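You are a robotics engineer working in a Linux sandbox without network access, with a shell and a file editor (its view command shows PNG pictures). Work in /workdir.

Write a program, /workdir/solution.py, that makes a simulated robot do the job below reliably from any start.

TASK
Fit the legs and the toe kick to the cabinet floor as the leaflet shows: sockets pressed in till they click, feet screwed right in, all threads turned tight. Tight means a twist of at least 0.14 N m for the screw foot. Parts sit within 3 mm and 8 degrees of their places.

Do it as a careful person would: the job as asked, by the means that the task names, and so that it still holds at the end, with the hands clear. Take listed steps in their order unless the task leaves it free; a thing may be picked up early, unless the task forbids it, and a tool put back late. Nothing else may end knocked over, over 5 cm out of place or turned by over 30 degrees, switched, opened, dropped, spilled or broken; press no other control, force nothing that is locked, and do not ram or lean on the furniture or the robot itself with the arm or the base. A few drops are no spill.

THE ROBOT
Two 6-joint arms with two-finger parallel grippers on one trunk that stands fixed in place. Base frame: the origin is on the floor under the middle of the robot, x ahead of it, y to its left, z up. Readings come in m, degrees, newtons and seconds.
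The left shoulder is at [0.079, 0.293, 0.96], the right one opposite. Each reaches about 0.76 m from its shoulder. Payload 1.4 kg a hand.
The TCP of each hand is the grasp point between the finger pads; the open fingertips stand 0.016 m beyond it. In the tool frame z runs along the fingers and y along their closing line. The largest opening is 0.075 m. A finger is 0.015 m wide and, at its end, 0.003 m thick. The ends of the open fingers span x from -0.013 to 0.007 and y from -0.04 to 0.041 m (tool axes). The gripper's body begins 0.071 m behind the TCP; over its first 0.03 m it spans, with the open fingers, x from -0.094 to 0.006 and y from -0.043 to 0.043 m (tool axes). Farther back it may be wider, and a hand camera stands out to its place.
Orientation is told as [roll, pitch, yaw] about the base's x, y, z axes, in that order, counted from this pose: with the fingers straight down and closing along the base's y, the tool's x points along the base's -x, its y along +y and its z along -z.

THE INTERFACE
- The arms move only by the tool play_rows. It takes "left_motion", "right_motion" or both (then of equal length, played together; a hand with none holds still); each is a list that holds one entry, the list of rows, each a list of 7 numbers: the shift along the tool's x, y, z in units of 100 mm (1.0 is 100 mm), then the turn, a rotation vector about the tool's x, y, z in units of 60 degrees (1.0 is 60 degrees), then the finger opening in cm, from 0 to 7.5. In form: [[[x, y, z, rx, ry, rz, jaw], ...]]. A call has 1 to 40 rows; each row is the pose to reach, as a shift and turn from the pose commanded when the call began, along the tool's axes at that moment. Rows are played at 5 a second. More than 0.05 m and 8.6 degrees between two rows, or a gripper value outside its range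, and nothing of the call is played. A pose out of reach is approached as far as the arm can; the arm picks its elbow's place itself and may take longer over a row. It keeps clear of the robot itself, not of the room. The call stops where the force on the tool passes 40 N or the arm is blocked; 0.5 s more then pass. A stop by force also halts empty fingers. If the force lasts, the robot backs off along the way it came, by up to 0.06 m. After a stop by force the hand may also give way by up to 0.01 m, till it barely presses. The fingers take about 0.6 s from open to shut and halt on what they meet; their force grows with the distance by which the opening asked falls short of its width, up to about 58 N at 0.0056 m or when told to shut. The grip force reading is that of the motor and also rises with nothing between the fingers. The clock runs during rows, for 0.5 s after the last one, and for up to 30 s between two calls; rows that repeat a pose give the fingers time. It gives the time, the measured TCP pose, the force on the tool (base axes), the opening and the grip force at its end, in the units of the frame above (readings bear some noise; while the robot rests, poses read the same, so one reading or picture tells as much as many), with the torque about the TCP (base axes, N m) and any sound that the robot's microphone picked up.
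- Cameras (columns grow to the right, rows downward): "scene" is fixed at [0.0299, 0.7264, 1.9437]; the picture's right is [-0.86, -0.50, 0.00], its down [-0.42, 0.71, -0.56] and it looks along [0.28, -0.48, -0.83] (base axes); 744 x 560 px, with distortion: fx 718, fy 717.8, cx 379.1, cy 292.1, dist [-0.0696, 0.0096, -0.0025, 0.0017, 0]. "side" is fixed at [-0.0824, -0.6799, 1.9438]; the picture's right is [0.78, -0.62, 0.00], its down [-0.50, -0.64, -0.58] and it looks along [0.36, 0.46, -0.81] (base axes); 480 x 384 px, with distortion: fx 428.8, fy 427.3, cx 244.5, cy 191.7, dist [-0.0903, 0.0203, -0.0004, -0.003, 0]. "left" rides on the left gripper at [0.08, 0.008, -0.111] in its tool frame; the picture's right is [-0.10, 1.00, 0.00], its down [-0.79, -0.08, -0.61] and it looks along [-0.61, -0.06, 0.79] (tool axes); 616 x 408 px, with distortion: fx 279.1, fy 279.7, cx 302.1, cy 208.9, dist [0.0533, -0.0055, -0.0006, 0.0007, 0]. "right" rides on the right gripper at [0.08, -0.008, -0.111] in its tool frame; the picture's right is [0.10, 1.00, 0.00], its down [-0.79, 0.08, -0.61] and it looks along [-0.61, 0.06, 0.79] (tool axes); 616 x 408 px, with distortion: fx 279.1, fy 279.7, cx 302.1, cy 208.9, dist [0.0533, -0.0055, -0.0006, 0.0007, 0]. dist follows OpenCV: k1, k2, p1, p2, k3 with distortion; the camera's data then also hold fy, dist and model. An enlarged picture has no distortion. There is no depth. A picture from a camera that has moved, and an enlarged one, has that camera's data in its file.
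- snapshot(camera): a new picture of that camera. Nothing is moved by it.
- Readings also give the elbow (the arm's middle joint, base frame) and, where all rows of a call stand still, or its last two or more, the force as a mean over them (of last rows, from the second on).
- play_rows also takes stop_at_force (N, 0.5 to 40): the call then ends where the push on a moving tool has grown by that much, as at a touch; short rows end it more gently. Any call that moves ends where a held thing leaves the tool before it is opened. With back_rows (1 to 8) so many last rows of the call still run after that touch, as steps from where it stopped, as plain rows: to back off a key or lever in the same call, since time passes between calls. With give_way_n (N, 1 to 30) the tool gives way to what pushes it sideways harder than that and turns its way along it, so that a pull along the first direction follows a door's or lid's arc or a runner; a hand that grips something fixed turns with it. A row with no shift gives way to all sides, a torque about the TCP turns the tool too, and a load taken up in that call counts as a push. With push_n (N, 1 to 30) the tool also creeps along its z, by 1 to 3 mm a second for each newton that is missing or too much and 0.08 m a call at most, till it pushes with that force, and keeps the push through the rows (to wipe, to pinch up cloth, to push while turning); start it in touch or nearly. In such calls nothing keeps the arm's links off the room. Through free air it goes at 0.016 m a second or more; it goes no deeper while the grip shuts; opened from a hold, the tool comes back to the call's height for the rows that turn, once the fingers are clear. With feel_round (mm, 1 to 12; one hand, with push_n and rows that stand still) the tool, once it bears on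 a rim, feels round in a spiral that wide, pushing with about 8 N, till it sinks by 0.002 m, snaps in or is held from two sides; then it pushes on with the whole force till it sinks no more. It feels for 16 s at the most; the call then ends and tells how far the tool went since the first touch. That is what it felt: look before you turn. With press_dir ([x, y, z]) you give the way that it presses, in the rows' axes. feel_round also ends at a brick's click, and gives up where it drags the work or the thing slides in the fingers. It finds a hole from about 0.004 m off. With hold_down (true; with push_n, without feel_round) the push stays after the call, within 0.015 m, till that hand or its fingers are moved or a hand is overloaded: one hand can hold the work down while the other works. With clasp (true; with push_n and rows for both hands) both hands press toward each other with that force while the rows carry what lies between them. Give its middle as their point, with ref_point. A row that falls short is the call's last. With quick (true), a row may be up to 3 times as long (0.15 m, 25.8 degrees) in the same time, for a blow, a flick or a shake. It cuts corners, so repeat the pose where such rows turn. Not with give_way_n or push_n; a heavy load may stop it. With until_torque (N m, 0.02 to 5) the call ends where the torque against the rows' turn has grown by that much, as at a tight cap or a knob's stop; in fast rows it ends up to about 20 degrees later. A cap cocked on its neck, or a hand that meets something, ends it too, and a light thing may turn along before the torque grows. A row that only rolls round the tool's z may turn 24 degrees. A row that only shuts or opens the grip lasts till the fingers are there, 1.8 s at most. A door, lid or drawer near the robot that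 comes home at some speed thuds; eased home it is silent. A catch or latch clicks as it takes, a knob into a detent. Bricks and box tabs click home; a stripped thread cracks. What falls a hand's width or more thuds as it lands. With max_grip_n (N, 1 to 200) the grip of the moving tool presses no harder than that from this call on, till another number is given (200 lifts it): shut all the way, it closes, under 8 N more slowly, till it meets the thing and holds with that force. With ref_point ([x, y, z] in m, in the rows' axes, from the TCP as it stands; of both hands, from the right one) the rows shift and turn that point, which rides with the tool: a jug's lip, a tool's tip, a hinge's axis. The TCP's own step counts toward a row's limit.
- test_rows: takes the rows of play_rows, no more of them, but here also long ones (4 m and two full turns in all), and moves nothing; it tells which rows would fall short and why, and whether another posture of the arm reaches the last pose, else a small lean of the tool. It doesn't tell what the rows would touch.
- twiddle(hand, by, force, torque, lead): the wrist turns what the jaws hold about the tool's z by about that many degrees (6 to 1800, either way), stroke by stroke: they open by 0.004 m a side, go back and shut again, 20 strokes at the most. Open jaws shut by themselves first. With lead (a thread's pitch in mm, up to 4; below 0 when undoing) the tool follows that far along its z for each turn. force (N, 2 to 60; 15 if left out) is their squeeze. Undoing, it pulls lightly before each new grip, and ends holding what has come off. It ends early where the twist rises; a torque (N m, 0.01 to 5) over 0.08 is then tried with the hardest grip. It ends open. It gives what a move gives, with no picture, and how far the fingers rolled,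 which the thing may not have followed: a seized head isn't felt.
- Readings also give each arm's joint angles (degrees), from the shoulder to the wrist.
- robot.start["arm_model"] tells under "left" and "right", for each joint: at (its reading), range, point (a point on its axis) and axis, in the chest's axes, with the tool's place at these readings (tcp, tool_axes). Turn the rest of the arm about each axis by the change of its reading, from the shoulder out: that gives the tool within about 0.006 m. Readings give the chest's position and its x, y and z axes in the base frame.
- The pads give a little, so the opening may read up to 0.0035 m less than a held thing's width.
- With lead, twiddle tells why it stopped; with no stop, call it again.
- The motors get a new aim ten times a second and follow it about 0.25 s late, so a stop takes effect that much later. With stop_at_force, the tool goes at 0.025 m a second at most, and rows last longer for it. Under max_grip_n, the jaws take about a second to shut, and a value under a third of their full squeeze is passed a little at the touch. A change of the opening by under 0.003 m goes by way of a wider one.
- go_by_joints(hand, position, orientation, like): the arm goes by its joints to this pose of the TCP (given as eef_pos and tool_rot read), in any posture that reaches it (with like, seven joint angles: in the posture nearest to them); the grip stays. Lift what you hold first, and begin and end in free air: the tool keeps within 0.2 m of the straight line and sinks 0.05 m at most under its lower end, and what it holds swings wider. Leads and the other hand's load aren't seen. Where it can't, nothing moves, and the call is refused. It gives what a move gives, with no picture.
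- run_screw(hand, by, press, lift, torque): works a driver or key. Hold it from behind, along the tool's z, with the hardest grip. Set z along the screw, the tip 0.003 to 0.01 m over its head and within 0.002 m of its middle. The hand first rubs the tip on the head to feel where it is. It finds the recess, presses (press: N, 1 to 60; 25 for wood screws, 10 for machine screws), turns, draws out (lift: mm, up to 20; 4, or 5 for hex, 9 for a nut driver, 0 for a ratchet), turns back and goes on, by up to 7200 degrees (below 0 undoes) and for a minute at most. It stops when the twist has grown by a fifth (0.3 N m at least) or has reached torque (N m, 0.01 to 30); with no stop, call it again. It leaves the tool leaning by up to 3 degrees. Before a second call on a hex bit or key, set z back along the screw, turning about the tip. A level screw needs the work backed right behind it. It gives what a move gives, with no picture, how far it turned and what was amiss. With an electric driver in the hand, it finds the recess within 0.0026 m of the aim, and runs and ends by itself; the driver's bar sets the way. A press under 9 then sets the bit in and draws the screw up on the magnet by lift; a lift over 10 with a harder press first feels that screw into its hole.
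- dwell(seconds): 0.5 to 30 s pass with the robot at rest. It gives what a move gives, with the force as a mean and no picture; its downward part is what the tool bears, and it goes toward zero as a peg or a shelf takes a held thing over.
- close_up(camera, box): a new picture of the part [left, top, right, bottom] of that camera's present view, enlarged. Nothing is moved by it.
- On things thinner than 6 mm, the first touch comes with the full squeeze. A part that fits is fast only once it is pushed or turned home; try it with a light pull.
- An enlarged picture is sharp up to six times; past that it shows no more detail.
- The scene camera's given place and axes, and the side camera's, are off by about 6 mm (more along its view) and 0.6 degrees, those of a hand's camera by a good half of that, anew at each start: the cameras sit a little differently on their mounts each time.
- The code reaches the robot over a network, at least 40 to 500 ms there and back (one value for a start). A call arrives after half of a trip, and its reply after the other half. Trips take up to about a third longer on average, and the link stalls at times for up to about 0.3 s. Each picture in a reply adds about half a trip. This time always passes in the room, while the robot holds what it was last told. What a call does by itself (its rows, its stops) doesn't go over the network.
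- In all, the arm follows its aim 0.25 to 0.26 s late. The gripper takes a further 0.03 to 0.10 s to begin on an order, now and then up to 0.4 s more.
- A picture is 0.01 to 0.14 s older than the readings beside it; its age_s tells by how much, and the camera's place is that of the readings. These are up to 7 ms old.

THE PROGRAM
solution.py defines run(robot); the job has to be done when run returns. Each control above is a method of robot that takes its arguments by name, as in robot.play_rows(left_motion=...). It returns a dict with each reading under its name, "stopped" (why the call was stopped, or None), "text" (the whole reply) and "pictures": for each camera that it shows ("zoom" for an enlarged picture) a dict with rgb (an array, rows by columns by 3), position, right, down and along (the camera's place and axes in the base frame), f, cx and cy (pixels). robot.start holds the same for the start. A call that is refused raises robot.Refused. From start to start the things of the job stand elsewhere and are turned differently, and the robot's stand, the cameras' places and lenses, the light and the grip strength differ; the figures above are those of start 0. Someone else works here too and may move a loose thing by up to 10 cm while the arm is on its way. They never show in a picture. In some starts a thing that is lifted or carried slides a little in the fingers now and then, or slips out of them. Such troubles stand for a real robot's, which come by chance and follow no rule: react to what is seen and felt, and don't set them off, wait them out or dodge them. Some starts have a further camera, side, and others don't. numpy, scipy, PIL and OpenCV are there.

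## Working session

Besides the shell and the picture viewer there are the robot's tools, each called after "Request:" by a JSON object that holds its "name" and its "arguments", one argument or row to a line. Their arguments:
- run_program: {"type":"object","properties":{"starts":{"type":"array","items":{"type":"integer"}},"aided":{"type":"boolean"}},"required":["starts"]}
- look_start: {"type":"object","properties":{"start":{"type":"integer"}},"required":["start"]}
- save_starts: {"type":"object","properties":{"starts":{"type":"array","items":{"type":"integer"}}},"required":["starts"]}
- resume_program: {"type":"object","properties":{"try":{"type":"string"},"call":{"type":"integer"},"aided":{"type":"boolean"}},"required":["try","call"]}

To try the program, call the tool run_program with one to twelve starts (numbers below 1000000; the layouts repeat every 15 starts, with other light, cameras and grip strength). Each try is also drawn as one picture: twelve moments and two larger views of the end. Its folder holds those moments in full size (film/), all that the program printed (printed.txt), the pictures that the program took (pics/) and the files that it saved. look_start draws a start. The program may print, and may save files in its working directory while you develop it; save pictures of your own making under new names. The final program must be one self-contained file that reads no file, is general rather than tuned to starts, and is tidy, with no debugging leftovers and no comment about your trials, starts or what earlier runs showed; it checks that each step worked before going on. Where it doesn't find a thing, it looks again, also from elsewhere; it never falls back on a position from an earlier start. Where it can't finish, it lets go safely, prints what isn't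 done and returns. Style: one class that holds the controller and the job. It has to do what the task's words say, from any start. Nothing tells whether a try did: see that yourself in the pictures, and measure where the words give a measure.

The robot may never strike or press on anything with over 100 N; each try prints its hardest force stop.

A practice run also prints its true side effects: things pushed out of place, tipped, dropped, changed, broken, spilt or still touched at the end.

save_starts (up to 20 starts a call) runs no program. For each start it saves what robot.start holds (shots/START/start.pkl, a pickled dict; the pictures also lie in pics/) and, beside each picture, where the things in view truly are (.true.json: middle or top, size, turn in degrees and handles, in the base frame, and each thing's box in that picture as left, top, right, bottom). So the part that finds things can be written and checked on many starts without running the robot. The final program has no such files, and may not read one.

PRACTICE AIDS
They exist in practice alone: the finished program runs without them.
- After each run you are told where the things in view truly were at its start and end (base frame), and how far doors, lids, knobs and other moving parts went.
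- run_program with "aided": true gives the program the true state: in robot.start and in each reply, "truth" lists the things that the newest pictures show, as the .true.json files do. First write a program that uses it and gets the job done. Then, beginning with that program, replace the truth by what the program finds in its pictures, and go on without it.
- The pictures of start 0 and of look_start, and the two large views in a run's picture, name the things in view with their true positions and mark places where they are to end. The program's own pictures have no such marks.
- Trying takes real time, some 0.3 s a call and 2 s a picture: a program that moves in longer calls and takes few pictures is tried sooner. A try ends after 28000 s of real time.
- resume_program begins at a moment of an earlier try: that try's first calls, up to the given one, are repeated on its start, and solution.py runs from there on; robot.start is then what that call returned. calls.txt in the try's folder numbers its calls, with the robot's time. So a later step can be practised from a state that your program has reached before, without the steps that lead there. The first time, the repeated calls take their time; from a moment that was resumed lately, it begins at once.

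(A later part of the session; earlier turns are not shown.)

```bash
cd /workdir && cat src/a_geometry.py src/b_camera.py
```

```text
"""Fits the legs and the toe kick to the cabinet floor.

Everything is worked out in the floor's frame: the origin lies on the bench under the middle of the hole
pattern, x points to the floor's back, y to its left and z up. Lengths are in metres, angles in radians.
"""
import itertools
from functools import lru_cache
from types import SimpleNamespace

import cv2
import numpy as np
from scipy import ndimage
from scipy.optimize import least_squares
from scipy.spatial import ConvexHull
from scipy.spatial.transform import Rotation

MM = 0.001
DEG = np.pi / 180
HANDS = ("left", "right")
BENCH_HEIGHT = 0.74
FLOOR_TOP = 18 * MM
FLOOR_X = (-0.1552, 0.1248)
FLOOR_Y = (-0.18, 0.18)
LEGS = np.array([(0.075, 0.12), (0.075, -0.12), (-0.075, 0.12), (-0.075, -0.12)])
FRONT_LEGS = (2, 3)
PEGS = np.array([(x, y) for x in (-19 * MM, 19 * MM) for y in (-19 * MM, 19 * MM)])
HOLES = np.array([(*(leg + peg), FLOOR_TOP) for leg in LEGS for peg in PEGS])
UP = np.array([0.0, 0.0, 1.0])
FINGERS_DOWN = np.diag([-1.0, 1.0, -1.0])
OPEN = 75 * MM
STIFFNESS = np.array([80.0, 80.0, 80.0, 10.0, 10.0, 10.0])  # N m per radian that a joint trails its aim


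# ---------------------------------------------------------------------------------------------- rigid poses

def rigid(axes=np.eye(3), place=(0.0, 0.0, 0.0)):
    """4 x 4 poses from axes and places; both may be stacks."""
    axes, place = np.asarray(axes, float), np.asarray(place, float)
    pose = np.zeros(np.broadcast_shapes(axes.shape[:-2], place.shape[:-1]) + (4, 4))
    pose[..., :3, :3], pose[..., :3, 3], pose[..., 3, 3] = axes, place, 1.0
    return pose


def shift(x=0.0, y=0.0, z=0.0):
    return rigid(place=(x, y, z))


def about(axis, angle):
    """Turns about the x (0), y (1) or z (2) axis."""
    angle = np.asarray(angle, float)
    axes = np.zeros(angle.shape + (3, 3))
    i, j = (axis + 1) % 3, (axis + 2) % 3
    axes[..., axis, axis] = 1.0
    axes[..., i, i] = axes[..., j, j] = np.cos(angle)
    axes[..., j, i] = np.sin(angle)
    axes[..., i, j] = -np.sin(angle)
    return axes


def spin(axis, angle):
    return rigid(about(axis, angle))


def level(x, y, z, yaw=0.0):
    return rigid(about(2, yaw), (x, y, z))


def inverse(pose):
    axes = np.swapaxes(pose[..., :3, :3], -1, -2)
    return rigid(axes, -(axes @ pose[..., :3, 3:])[..., 0])


def carry(pose, points):
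    return np.asarray(points) @ np.swapaxes(pose[..., :3, :3], -1, -2) + pose[..., None, :3, 3]


def from_twist(twist):
    """The pose with this shift and rotation vector."""
    twist = np.asarray(twist, float)
    return rigid(Rotation.from_rotvec(twist[..., 3:]).as_matrix(), twist[..., :3])


def to_twist(pose):
    return np.concatenate([pose[..., :3, 3], Rotation.from_matrix(pose[..., :3, :3]).as_rotvec()], -1)


def blend(start, end, share):
    """Poses at these shares of the straight way between two poses."""
    return start @ from_twist(np.multiply.outer(share, to_twist(inverse(start) @ end)))


def heading(pose):
    return np.arctan2(pose[..., 1, 0], pose[..., 0, 0])


def lean(pose):
    return np.arccos(np.clip(pose[..., 2, 2], -1, 1))


def wrap(angle, period=2 * np.pi):
    return (angle + period / 2) % period - period / 2


def unit(vector):
    return vector / np.maximum(np.linalg.norm(vector, axis=-1, keepdims=True), 1e-12)


def apart(a, b):
    """Distance between the origins of two poses."""
    return np.linalg.norm(a[..., :3, 3] - b[..., :3, 3], axis=-1)


def tool_pose(place, yaw=0.0, pitch=0.0):
    """A hand whose fingers close level and lean by pitch towards yaw, with the camera below them."""
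    return rigid(about(2, yaw) @ about(1, -np.asarray(pitch)) @ FINGERS_DOWN, place)


# ----------------------------------------------------------------------------------------------- kinematics
# Joints: swivel, shoulder, elbow, wrist pitch, wrist bend, roll.

def arm_links(model, chest):
    """Link lengths and joint limits out of the robot's own description of an arm."""
    point, axis = np.array(model["point"]) + chest, np.array(model["axis"])
    at, limits = np.radians(model["at"]), np.radians(model["range"])
    outward = np.cross(axis[1], UP)
    upper, fore = point[3] - point[1], point[4] - point[3]
    wrist = point[5] - axis[5] * (axis[5] @ (point[5] - point[4]))
    swivel = np.abs(limits[0]).min()
    return SimpleNamespace(
        base=np.array([*point[0, :2], point[1, 2]]), shoulder=outward @ (point[1] - point[0]),
        upper=np.linalg.norm(upper), fore=np.linalg.norm(fore), wrist=np.linalg.norm(wrist - point[4]),
        crank=np.arctan2(outward @ fore, fore[2]) - at[1] - at[3],
        tcp=np.array(model["tool_axes"]) @ (np.array(model["tcp"]) + chest - wrist),
        limits=np.array([(-swivel, swivel), limits[1], limits[3], limits[4], limits[5] - np.pi / 2, limits[6]]))


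def arm_points(links, joints):
    """Places of the elbow, the wrist's pitch axis and the wrist's centre."""
    swivel, shoulder, elbow, pitch = np.moveaxis(joints, -1, 0)[:4]
    out, up, points = links.shoulder, 0.0, []
    for length, angle in ((links.upper, shoulder), (links.fore, shoulder + elbow + links.crank),
                          (links.wrist, shoulder + elbow + pitch)):
        out, up = out + length * np.sin(angle), up + length * np.cos(angle)
        points.append(links.base + np.stack([out * np.cos(swivel), out * np.sin(swivel), up], -1))
    return points


def forward(links, joints):
    axes = (about(2, joints[..., 0]) @ about(1, joints[..., 1:4].sum(-1))
            @ about(0, joints[..., 4]) @ about(2, joints[..., 5]))
    return rigid(axes, arm_points(links, joints)[2] + axes @ links.tcp)


def backward(links, pose):
    """Joints for a pose, elbow up, and the length by which the arm could still stretch."""
    wrist = pose[..., :3, 3] - pose[..., :3, :3] @ links.tcp - links.base
    swivel = np.arctan2(wrist[..., 1], wrist[..., 0])
    axes = about(2, -swivel) @ pose[..., :3, :3]
    slope = np.arctan2(axes[..., 0, 2], axes[..., 2, 2]) % (2 * np.pi)
    out = np.hypot(wrist[..., 0], wrist[..., 1]) - links.shoulder - links.wrist * np.sin(slope)
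    up = wrist[..., 2] - links.wrist * np.cos(slope)
    span = np.hypot(out, up)
    fold = np.arccos(np.clip((span ** 2 - links.upper ** 2 - links.fore ** 2) / (2 * links.upper * links.fore), -1, 1))
    shoulder = np.arctan2(out, up) - np.arctan2(links.fore * np.sin(fold), links.upper + links.fore * np.cos(fold))
    elbow = fold - links.crank
    joints = np.stack([swivel, shoulder, elbow, slope - shoulder - elbow, -np.arcsin(np.clip(axes[..., 1, 2], -1, 1)),
                       np.arctan2(axes[..., 1, 0], axes[..., 1, 1])], -1)
    return joints, links.upper + links.fore - span


def jacobian(links, joints):
    """Shift and turn of the TCP, in the base's axes, per radian of each joint."""
    step = 1e-5
    here, moved = forward(links, joints), forward(links, joints + step * np.eye(6))
    turn = Rotation.from_matrix(moved[:, :3, :3] @ here[:3, :3].T).as_rotvec()
    return np.hstack([moved[:, :3, 3] - here[:3, 3], turn]).T / step


# What the readings don't tell is held in one vector of errors per arm.
ZEROS, SAG, PLAY, STAND, MOUNT = slice(0, 6), slice(6, 12), slice(12, 18), slice(18, 24), slice(24, 30)
ERROR_SPREAD = np.r_[np.array([0.5, 0.7, 0.7, 4, 3, 4]) * DEG, np.array([0.01, 0.4, 0.4, 0.5, 0.4, 0.01]) * DEG,
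                     [0.1 * DEG] * 6, [25 * MM] * 3, [1 * DEG] * 3, [2.5 * MM] * 3, [0.3 * DEG] * 3]


def joint_errors(errors, joints, play=0.0):
    """How far the links stand from what the motors read."""
    shoulder, fore, slope = (joints[..., 1:n].sum(-1) for n in (2, 3, 4))
    none, hand = np.zeros_like(slope), np.sin(slope) * np.cos(joints[..., 4])
    load = np.stack([none, np.sin(shoulder) + 0.7 * np.sin(fore) + 0.2 * hand - 1, np.sin(fore) + 0.3 * hand - 1,
                     hand, np.sin(joints[..., 4]) * np.cos(slope), none], -1)
    return errors[ZEROS] + errors[SAG] * load + errors[PLAY] * play


def true_stand(arm, errors):
    """From the robot's base frame to the floor's frame, as this arm sees it."""
    return arm.stand @ rigid(place=arm.links.base) @ from_twist(errors[STAND]) @ rigid(place=-arm.links.base)


def true_pose(arm, joints, play=0.0, errors=None):
    errors = arm.errors if errors is None else errors
    return true_stand(arm, errors) @ forward(arm.links, joints + joint_errors(errors, joints, play))


def joints_for(arm, pose):
    """Motor angles that truly put the TCP at a pose, and how much room (radians) the tightest joint has left."""
    links, stretch = backward(arm.links, inverse(true_stand(arm, arm.errors)) @ pose)
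    joints = links - joint_errors(arm.errors, links)
    room = np.minimum(joints - arm.links.limits[:, 0], arm.links.limits[:, 1] - joints).min(-1)
    fold = np.minimum(joints[..., 2], links[..., 2]) + arm.links.crank
    return joints, np.minimum(room, np.where(stretch > 0, (fold - 8 * DEG) / 2, stretch * 10 - 4 * DEG))


# -------------------------------------------------------------------------------------------------- pictures

def make_view(picture):
    """A picture with its lens; pose is the camera's as the robot gives it, until it is corrected."""
    axes = np.array([picture[name] for name in ("right", "down", "along")], float).T
    left, _, right = np.linalg.svd(axes)
    return SimpleNamespace(
        rgb=np.asarray(picture["rgb"]), pose=rigid(left @ right, picture["position"]),
        focal=np.array([picture["f"], picture.get("fy", picture["f"])], float),
        centre=np.array([picture["cx"], picture["cy"]], float),
        dist=np.array(picture["dist"] if picture.get("dist") is not None else np.zeros(5), float),
        size=np.array(picture["rgb"].shape[1::-1]), hand=None, screens=[], blurs={})


def project(view, points, pose=None):
    """Pixels of points; those behind the camera or beyond the lens's reach land far outside the picture."""
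    pose = view.pose if pose is None else pose
    local = (points - pose[:3, 3]) @ pose[:3, :3]
    depth = np.maximum(local[..., 2], 1e-4)
    x, y = local[..., 0] / depth, local[..., 1] / depth
    if view.dist.any():
        k1, k2, p1, p2, k3 = view.dist
        r2 = np.minimum(x * x + y * y, 2.5)
        gain = 1 + r2 * (k1 + r2 * (k2 + r2 * k3))
        x, y = x * gain + 2 * p1 * x * y + p2 * (r2 + 2 * x * x), y * gain + p1 * (r2 + 2 * y * y) + 2 * p2 * x * y
    return np.clip(np.stack([x, y], -1) * view.focal + view.centre, -1e4, 1e4)


def in_picture(view, pixels, border=2):
    return ((pixels >= border) & (pixels < view.size - 1 - border)).all(-1)


def rays(view, pixels):
    """Directions of pixels in the camera's own axes."""
    lens = np.array([[view.focal[0], 0, view.centre[0]], [0, view.focal[1], view.centre[1]], [0, 0, 1]])
    flat = cv2.undistortPoints(np.asarray(pixels, float).reshape(-1, 1, 2), lens, view.dist)[:, 0]
    return np.c_[flat, np.ones(len(flat))]


def on_plane(pose, directions, height):
    directions = directions @ pose[:3, :3].T
    return pose[:3, 3] + directions * ((height - pose[2, 3]) / np.minimum(directions[:, 2], -1e-6))[:, None]


def sample(image, pixels):
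    pixels = np.asarray(pixels, np.float32)
    return cv2.remap(image, pixels[..., 0], pixels[..., 1], cv2.INTER_LINEAR, borderMode=cv2.BORDER_REPLICATE)


def dark_spots(view, width):
    """Centres of small dark ovals on a light ground, up to about width pixels across."""
    grey = view.rgb.astype(np.float32).mean(2)
    size = 2 * int(0.7 * width) + 3
    ground = cv2.morphologyEx(cv2.GaussianBlur(grey, (0, 0), 0.7), cv2.MORPH_CLOSE, np.ones((size, size), np.uint8))
    dark = (ground - grey) / (ground + 1)
    labels, _ = ndimage.label((dark > 0.27) & (ground > 0.3 * np.percentile(grey, 98)))
    spots = []
    for number, box in enumerate(ndimage.find_objects(labels), 1):
        spot = labels[box] == number
        if max(spot.shape) > 1.3 * width + 2 or spot.sum() < max(3, 0.5 * spot.size, 0.015 * width ** 2):
            continue
        box = tuple(slice(max(side.start - 2, 0), side.stop + 2) for side in box)
        weight = np.clip(dark[box] - 0.1, 0, 0.35)
        rim = np.r_[weight[0], weight[-1], weight[:, 0], weight[:, -1]]
        if rim.max() < 0.12:
            row, column = ndimage.center_of_mass(weight)
            spots.append((box[1].start + column, box[0].start + row))
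    return np.array(spots).reshape(-1, 2)


def match_pattern(points):
    """The level pose of the hole pattern among points, with its back facing away from the robot, or None."""
    best, best_score = None, 5.5
    gaps = points[None, :, :2] - points[:, None, :2]
    for first, second in zip(*np.nonzero(np.abs(np.linalg.norm(gaps, axis=2) - 38 * MM) < 3 * MM)):
        for turn, hole in itertools.product((0, np.pi / 2), HOLES):
            pose = level(*points[first, :2], 0, np.arctan2(*gaps[first, second, ::-1]) + turn) @ shift(*-hole[:2])
            for reach in (15 * MM, 7 * MM):
                distance = np.linalg.norm(carry(pose, HOLES)[:, None, :2] - points[None, :, :2], axis=2)
                near = distance.min(1) < reach
                if near.sum() < 6:
                    break
                model, seen = HOLES[near, :2] @ [1, 1j], points[distance.argmin(1)[near], :2] @ [1, 1j]
                yaw = np.angle(np.vdot(model - model.mean(), seen - seen.mean()))
                middle = seen.mean() - np.exp(1j * yaw) * model.mean()
                pose = level(middle.real, middle.imag, 0, yaw)
            else:
                score = np.clip(1.2 - distance.min(1) / (10 * MM), 0, 1).sum()
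                if score > best_score and len(set(np.nonzero(near)[0] // 4)) > 2:
                    best, best_score = pose, score
    if best is not None and best[:2, 0] @ best[:2, 3] < 0:
        best = best @ spin(2, np.pi)
    return best


def pose_from_holes(view, spots, guess, spread, reach):
    """The camera's pose from the holes that lie within reach (pixels) of where a guess puts them.

    Gives the pose, its covariance in the camera's axes and the number of holes, or None.
    """
    pose, fit = guess, None
    for reach in (reach, max(reach / 3, 1.5), 1.2):
        distance = np.linalg.norm(project(view, HOLES, pose)[:, None] - spots[None], axis=2)
        near = distance.min(1, initial=np.inf) < reach
        if near.sum() < 4:
            return None
        holes, pixels = HOLES[near], spots[distance.argmin(1)[near]]
        fit = least_squares(lambda twist: np.r_[(project(view, holes, guess @ from_twist(twist)) - pixels).ravel() / 0.15,
                                                twist / spread], np.zeros(6), loss="soft_l1", x_scale=spread)
        pose = guess @ from_twist(fit.x)
    return SimpleNamespace(pose=pose, covariance=np.linalg.inv(fit.jac.T @ fit.jac), count=len(holes))


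def search_holes(view, spots, tcp):
    """Like pose_from_holes for a hand's camera whose pose may still be off by several degrees about the TCP."""
    directions, guesses = rays(view, spots), []
    for turn in itertools.product(np.arange(-9, 10, 3) * DEG, repeat=3):
        guess = tcp @ from_twist(np.r_[0, 0, 0, turn]) @ inverse(tcp) @ view.pose
        offsets = (HOLES[None, :, :2] - on_plane(guess, directions, FLOOR_TOP)[:, None, :2]).reshape(-1, 2)
        offsets = offsets[np.linalg.norm(offsets, axis=1) < 45 * MM]
        if len(offsets):
            votes = np.clip(1 - np.linalg.norm(offsets[:, None] - offsets[None], axis=2) / (8 * MM), 0, 1).sum(1)
            guesses.append((votes.max(), shift(*offsets[votes.argmax()]) @ guess))
    guesses.sort(key=lambda entry: -entry[0])
    fits = [pose_from_holes(view, spots, guess, np.r_[[0.03] * 3, [0.1] * 3], 8) for _, guess in guesses[:6]]
    return max((fit for fit in fits if fit and fit.count >= 8), key=lambda fit: fit.count, default=None)
```

```bash
cd /workdir && cat src/c_shapes.py src/d_parts.py
```

```text
# ----------------------------------------------------------------------------------------------------- shapes
# A shape is a set of convex prisms with points along their edges. Sizes here are in millimetres.

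def box(x, y):
    return np.array([(x[0], y[0]), (x[1], y[0]), (x[1], y[1]), (x[0], y[1])], float)


def square(side):
    return box((-side / 2, side / 2), (-side / 2, side / 2))


def disc(diameter, sides=36):
    angles = np.arange(sides) * 2 * np.pi / sides
    return diameter / 2 * np.c_[np.cos(angles), np.sin(angles)]


def prism(outline, low, high, pose=np.eye(4), solid=True, spacing=2.5):
    """A prism over an anticlockwise outline; one that is not solid is a hole or a line, and shows its top alone."""
    sides = np.roll(outline, -1, 0) - outline
    tangents = np.c_[unit(sides), np.zeros(len(sides))]
    normals = np.cross(tangents, UP)
    edges = []
    for corner, side, tangent, normal, before in zip(outline, sides, tangents, normals, np.roll(normals, 1, 0)):
        runs = [(np.r_[corner, high], np.r_[side, 0], UP, normal if solid else UP, True)]
        if solid:
            runs += [(np.r_[corner, low], np.r_[side, 0], -UP, normal, True),
                     (np.r_[corner, low], UP * (high - low), before, normal, before @ normal < 0.9)]
        for start, run, first, second, sharp in runs:
            count = max(1, int(np.linalg.norm(run) / spacing + 0.3))
            edges += [np.r_[(start + run * (n + 0.5) / count) * MM, unit(run), first, second, sharp] for n in range(count)]
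    edges = np.array(edges)
    corners = carry(pose, np.array([(*corner, z) for corner in outline for z in (low, high)]) * MM)
    return SimpleNamespace(
        edges=np.hstack([carry(pose, edges[:, :3]), *(edges[:, n:n + 3] @ pose[:3, :3].T for n in (3, 6, 9)), edges[:, 12:]]),
        solids=[convex(corners)] if solid else [], corners=corners)


def convex(corners):
    """A convex body: its planes, and a ball round it."""
    middle = corners.mean(0)
    return SimpleNamespace(planes=np.unique(ConvexHull(corners).equations.round(7), axis=0), corners=corners,
                           middle=middle, radius=np.linalg.norm(corners - middle, axis=1).max())


def joined(*prisms):
    return SimpleNamespace(edges=np.vstack([one.edges for one in prisms]),
                           solids=[solid for one in prisms for solid in one.solids],
                           corners=np.vstack([one.corners for one in prisms]))


def hidden(points, eye, solids, pose=np.eye(4), margin=0.0):
    """Which points these solids, grown by a margin, hide from the eye."""
    points, eye = carry(inverse(pose), points), carry(inverse(pose), [eye])[0]
    ways = unit(points - eye)
    covered = np.zeros(len(points), bool)
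    for solid in solids:
        near = np.linalg.norm(np.cross(ways, solid.middle - eye), axis=1) < solid.radius + 2 * margin
        near = np.nonzero(near & ~covered)[0]
        outside = solid.planes[:, :3] @ eye + solid.planes[:, 3] - margin
        slope = (points[near] - eye) @ solid.planes[:, :3].T
        share = -outside / np.where(np.abs(slope) < 1e-9, 1e-9, slope)
        enter = np.where(slope <= -1e-9, share, 0).max(1, initial=0)
        covered[near] = enter < np.where(slope > -1e-9, share, 1).min(1, initial=1)
    return covered


def visible_edges(view, shape, pose, screens=()):
    """The rows of a shape's edges that a view shows, past the screens: pairs of a shape and its pose."""
    points, eye = shape.edges[:, :3], carry(inverse(pose), [view.pose[:3, 3]])[0]
    towards = unit(eye - points)
    first, second = (np.sum(towards * shape.edges[:, n:n + 3], 1) > 0 for n in (6, 9))
    rows = np.nonzero(np.where(shape.edges[:, 12] > 0, first | second, first != second))[0]
    rows = rows[in_picture(view, project(view, carry(pose, points[rows])), 4)]
    rows = rows[~hidden(points[rows] + towards[rows] * 0.4 * MM, eye, shape.solids)]
    for screen, screen_pose in (*view.screens, *screens):
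        lifted = carry(pose, points[rows] + towards[rows] * 1.5 * MM)
        rows = rows[~hidden(lifted, view.pose[:3, 3], screen.solids, screen_pose, 0.7 * MM)]
    return rows


def smoothed(view, level_number):
    """The picture at a contrast that shows dark things too, blurred by 2 ** level_number * 0.7 pixels."""
    if level_number not in view.blurs:
        toned = (view.rgb / np.float32(np.percentile(view.rgb[::4, ::4], 80) + 10) + np.float32(0.04)) ** np.float32(0.6)
        view.blurs[level_number] = cv2.GaussianBlur(toned.astype(np.float32), (0, 0), 0.7 * 2 ** level_number)
    return view.blurs[level_number]


def edge_profiles(view, shape, pose, reach, screens=(), steps=12):
    """How much of an edge the picture shows across each visible edge point, within reach (metres) either way.

    Gives the rows, the profiles, the shift across each edge per twist of the shape, and the profiles' step, in metres.
    """
    rows = visible_edges(view, shape, pose, screens)
    points, tangents = shape.edges[rows, :3], shape.edges[rows, 3:6]
    pixels = project(view, carry(pose, points))
    slopes = np.stack([project(view, carry(pose, points + 1e-5 * axis)) - pixels for axis in np.eye(3)], -1) / 1e-5
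    along = (slopes @ tangents[..., None])[..., 0]
    scale = view.focal[0] / np.linalg.norm(carry(pose, [shape.corners.mean(0)])[0] - view.pose[:3, 3])
    keep = np.linalg.norm(along, axis=1) > 0.25 * scale
    if not keep.any():
        return None
    rows, points, pixels, slopes, along = rows[keep], points[keep], pixels[keep], slopes[keep], unit(along[keep])
    across = along[:, ::-1] * [1, -1]
    step = max(reach * scale / steps, 0.5)
    image = smoothed(view, int(np.clip(np.log2(step * 1.3), 0, 4)))
    line = pixels[:, None] + np.arange(-steps - 1, steps + 2)[:, None] * step * across[:, None]
    wide = np.clip(scale * 0.7 * MM, 1, 5) * along[:, None]
    colours = [sample(image, line + n * wide) for n in (-1, 0, 1)]
    change = sum(colours) / 3
    change = np.linalg.norm(change[:, 2:] - change[:, :-2], axis=2) / min(step, 1.0)
    crossing = np.linalg.norm(colours[2] - colours[0], axis=2)[:, 1:-1] / max(1.0, np.linalg.norm(wide[0]) / step / 2)
    moves = (across[:, None] @ slopes)[:, 0] / scale
    return SimpleNamespace(rows=rows, change=change, clean=change / (change + 0.7 * crossing + 0.05),
                           moves=np.c_[moves, np.cross(points, moves)], step=step / scale, pixel=1 / scale)


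def edge_peaks(profile, count=3):
    """Offsets (metres) and weights of the clearest edges in each profile."""
    change = profile.change
    left, middle, right = change[:, :-2], change[:, 1:-1], change[:, 2:]
    weights = np.where((middle > left) & (middle >= right), profile.clean[:, 1:-1] ** 2, 0)
    weights *= (middle / ndimage.maximum_filter1d(change + 1e-6, 7, axis=1)[:, 1:-1]) ** 2
    offsets = np.arange(middle.shape[1]) - middle.shape[1] // 2 + (left - right) / np.minimum(2 * (left - 2 * middle + right), -1e-9)
    best = np.argsort(-weights, axis=1)[:, :count]
    weights = np.take_along_axis(weights, best, 1)
    return np.where(weights > 0, np.take_along_axis(offsets, best, 1), 0) * profile.step, weights


def edge_evidence(views, shape, pose, reach, screens):
    """The edge profiles of several views as one, with their peaks; None where too little of the shape shows."""
    profiles = [profile for profile in (edge_profiles(view, shape, pose, reach, screens) for view in views) if profile]
    if sum(len(profile.rows) for profile in profiles) < 8:
        return None
    offsets, weights = (np.vstack(column) for column in zip(*map(edge_peaks, profiles)))
    steps, pixels = (np.concatenate([np.full(len(profile.rows), getattr(profile, name)) for profile in profiles])
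                     for name in ("step", "pixel"))
    return SimpleNamespace(moves=np.vstack([profile.moves for profile in profiles]), offsets=offsets, weights=weights,
                           steps=steps, pixels=pixels, clean=np.vstack([profile.clean for profile in profiles]))


def likely_states(evidence, root, count):
    """The best few of many random states (twists in units of their spread), by the edges that they would lie on."""
    tries = np.vstack([np.zeros(6), np.random.default_rng(0).uniform(-2.3, 2.3, (1500, 6))])
    tries *= np.where(np.linalg.norm(evidence.moves @ root, axis=0) > 0.3 * np.linalg.norm(evidence.steps), 1, 0)
    tries[::2] *= 0.5
    marks = np.pad(ndimage.gaussian_filter1d(evidence.clean ** 2, 0.8, axis=1), ((0, 0), (1, 1)))
    shifts = tries @ (evidence.moves @ root).T / evidence.steps
    places = np.clip(np.rint(shifts).astype(int) + marks.shape[1] // 2, 0, marks.shape[1] - 1)
    merit, best = marks[np.arange(len(marks)), places].mean(1) - 0.002 * (tries ** 2).sum(1), []
    for _ in range(count):
        best.append(merit.argmax())
        merit[((shifts - shifts[best[-1]]) ** 2).mean(1) < 4] = -np.inf
    return tries[list(dict.fromkeys(best))]


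def refine_shape(views, shape, guess, root, state, reach, screens):
    """Draws a shape's edges onto the nearest ones in the views, with a shrinking reach."""
    for last in (False, False, True):
        evidence = edge_evidence(views, shape, guess @ from_twist(root @ state), 1.5 * MM if last else reach, screens)
        if evidence is None:
            return None
        moves, change = evidence.moves @ root, np.zeros(6)
        for width in (2.5, 2.0, 1.5, 1.2, 1.0):
            sigma = width * np.hypot(evidence.steps, 0.15 * MM)
            misses = evidence.offsets - (moves @ change)[:, None]
            belief = evidence.weights * np.exp(-0.5 * (misses / sigma[:, None]) ** 2)
            belief /= belief.sum(1, keepdims=True) + 0.08
            doubt = np.linalg.inv(moves.T @ (moves * (belief.sum(1) / (3 * sigma) ** 2)[:, None]) + np.eye(6))
            change = change + doubt @ (moves.T @ ((belief * misses).sum(1) / (3 * sigma) ** 2) - state - change)
        state, reach = state + change, max(reach / 2, 2 * MM)
    misses = (evidence.offsets - (moves @ change)[:, None]) / np.hypot(0.7 * evidence.pixels, 0.35 * MM)[:, None]
    found = (np.clip(evidence.weights / 0.3, 0, 1) * np.exp(-0.5 * misses ** 2)).max(1)
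    return SimpleNamespace(pose=guess @ from_twist(root @ state), covariance=root @ doubt @ root.T, score=found.mean(),
                           count=len(found), merit=found.mean() - 0.002 * state @ state)


def fit_shape(views, shape, guess, spread, screens=(), starts=4):
    """The pose of a shape whose edges lie best on those in the views, or None where too little of it shows.

    spread tells how far the guess may be off: six deviations in its own axes, or the root of a covariance.
    The result's score is the share of the visible edge points that were found.
    """
    root = np.diag(spread) if np.ndim(spread) == 1 else spread
    swings = root[:3] + np.cross(root[3:].T, shape.corners[:, None]).swapaxes(1, 2)
    reach = max(2.4 * np.linalg.norm(swings, axis=2).max(), 2 * MM)
    evidence = edge_evidence(views, shape, guess, reach, screens)
    if evidence is None:
        return None
    fits = [refine_shape(views, shape, guess, root, state, max(reach / 3, 2 * MM), screens)
            for state in likely_states(evidence, root, starts)]
    return max(filter(None, fits), key=lambda fit: fit.merit, default=None)


def finger_shape():
    """One finger in the tool's axes, with its pad in the plane y = 0."""
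    rings = [(16, -10, 4, 3), (-5, -16, 6, 8), (-35, -35, 7, 20), (-55, -50, 8, 29), (-71, -100, 8, 29)]
    corners = [np.array([(x, y, z) for x in (near, far) for y in (0, thick)]) * MM for z, near, far, thick in rings]
    return SimpleNamespace(solids=[convex(np.vstack(pair)) for pair in zip(corners, corners[1:])])


FINGER = finger_shape()


def finger_screens(tcp, gap):
    return [(FINGER, tcp @ shift(y=gap / 2)), (FINGER, tcp @ shift(y=-gap / 2) @ np.diag([1.0, -1.0, 1.0, 1.0]))]


# Each part's origin is the middle of its lowest face as it is fitted; the clip's tab points along -x.
SOCKET = joined(prism(square(53.2), 10, 13.5), prism(square(39.5), 13.5, 37), prism(square(19.8), 14, 37, solid=False),
                *(prism(disc(7, 12) + peg / MM, 0, 10) for peg in PEGS))
TUBE = joined(prism(disc(34), 20, 91), prism(disc(26.8), 20, 91, solid=False), prism(square(17.6), 0, 20, spacing=1.5))
FOOT = joined(prism(disc(54.2), 26.5, 41.3), prism(disc(23.8, 24), 0, 26.5),
              prism(disc(45.3), 41, 42, solid=False), prism(disc(40.8), 41, 42, solid=False))
CLIP = joined(prism(disc(42.5), 0, 18), prism(disc(35.4), 0, 18, solid=False), prism(box((-34.3, -20.5), (-4, 4)), 0, 18),
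              prism(np.array([(-10.7, 0), (10.7, 0), (10.7, 12), (6, 18), (-6, 18), (-10.7, 12)]), -37.1, -34.3,
                    spin(2, np.pi / 2) @ spin(0, np.pi / 2)))
# The toe kick's origin is the middle of its back's lower edge; its channels face +x.
KICK = joined(prism(box((-16, 0), (-180, 180)), 0, 100, spacing=6),
              *(prism(box((0, 7), sorted((y + side * 5.8, y + side * 15.2))), 11.5, 58, spacing=4)
                for y in (-120, 120) for side in (-1, 1)))
STAND_SHAPE = joined(prism(box((-38, 22), (-92, 92)), -6, 0, spacing=20),
                     *(prism(box((-28, 12), (y - 14, y + 14)), 0, 20, spacing=20) for y in (-70, 70)))
POCKETS = np.array([(x, y, 6 * MM) for x in (-45 * MM, 45 * MM) for y in (-45 * MM, 45 * MM)])
HOLDER = joined(prism(square(160), 0, 24, spacing=6), *(prism(disc(27, 16) + pocket[:2] / MM, 6, 24, solid=False) for pocket in POCKETS))
LEG_HOLES = joined(*(prism(disc(8, 12) + peg / MM, 17, 18, solid=False) for peg in PEGS))
FLOOR = joined(prism(box(np.divide(FLOOR_X, MM), np.divide(FLOOR_Y, MM)), 0, FLOOR_TOP / MM, spacing=8))
LEAFLET = joined(prism(box((0, 3), (-210, 210)), 3, 300, spin(1, 30 * DEG), spacing=12))
LEAFLET_ROOM = joined(prism(np.array([(0, 0), (200, 0), (152, 263)]), -213, 213, spin(0, np.pi / 2), spacing=600))
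# The bench, with the room that is left to the equipment beside the job.
BENCH = joined(prism(square(3000), -50, 0, spacing=3000), prism(box((80, 600), (500, 1000)), 0, 55, spacing=3000))


def make_kind(name, shape, count, colour, turns, tilts, middle, **lengths):
    """A kind of thing: how many there are, under how many turns it looks alike (0 if round), the tilts (degrees) at
    which it can rest and the height of its middle. The fingers take it at the height grip, where it has its width.
    It first meets its leg at the height entry, and goes down to seat."""
    return SimpleNamespace(name=name, shape=shape, count=count, colour=colour, turns=turns, tilts=tilts, middle=middle * MM,
                           large=np.ptp(shape.corners[:, 1]) > 0.1, **{key: value * MM for key, value in lengths.items()})


KINDS = {kind.name: kind for kind in (
    make_kind("floor", FLOOR, 1, None, 1, (0,), 9),
    make_kind("holder", HOLDER, 2, None, 4, (0,), 12),
    make_kind("toe kick", KICK, 1, "grey", 1, (0,), 50, width=16, grip=83),
    make_kind("socket", SOCKET, 4, "grey", 4, (0, 106, 180), 22, width=39.5, grip=29, entry=18, seat=9),
    make_kind("tube", TUBE, 4, "grey", 4, (0, 90, 180), 55, width=34, grip=67, entry=46, seat=24.5),
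    make_kind("clip", CLIP, 2, "orange", 1, (0,), 9, width=42.5, grip=14, entry=115.5, seat=46),
    make_kind("foot", FOOT, 4, "grey", 0, (0, 60, 90, 180), 32, width=54.2, grip=35, entry=115.5, seat=111))}
LEG_PARTS = ("socket", "tube", "clip", "foot")
THREAD_PITCH = 5 * MM
FOOT_HOME = 96 * MM
CLIP_SLACK = 3 * DEG  # how far a clip's tab may point aside
TIGHT = 0.33  # N m, well over the twist that counts as tight
KICK_WEIGHT = 4.0  # N
KICK_GAP = 55 * MM
KICK_HOME = shift(-112.5 * MM, 0, FLOOR_TOP)
KICK_READY = shift(-134 * MM, 0, FLOOR_TOP)  # where the toe kick is stood before it is hung
```

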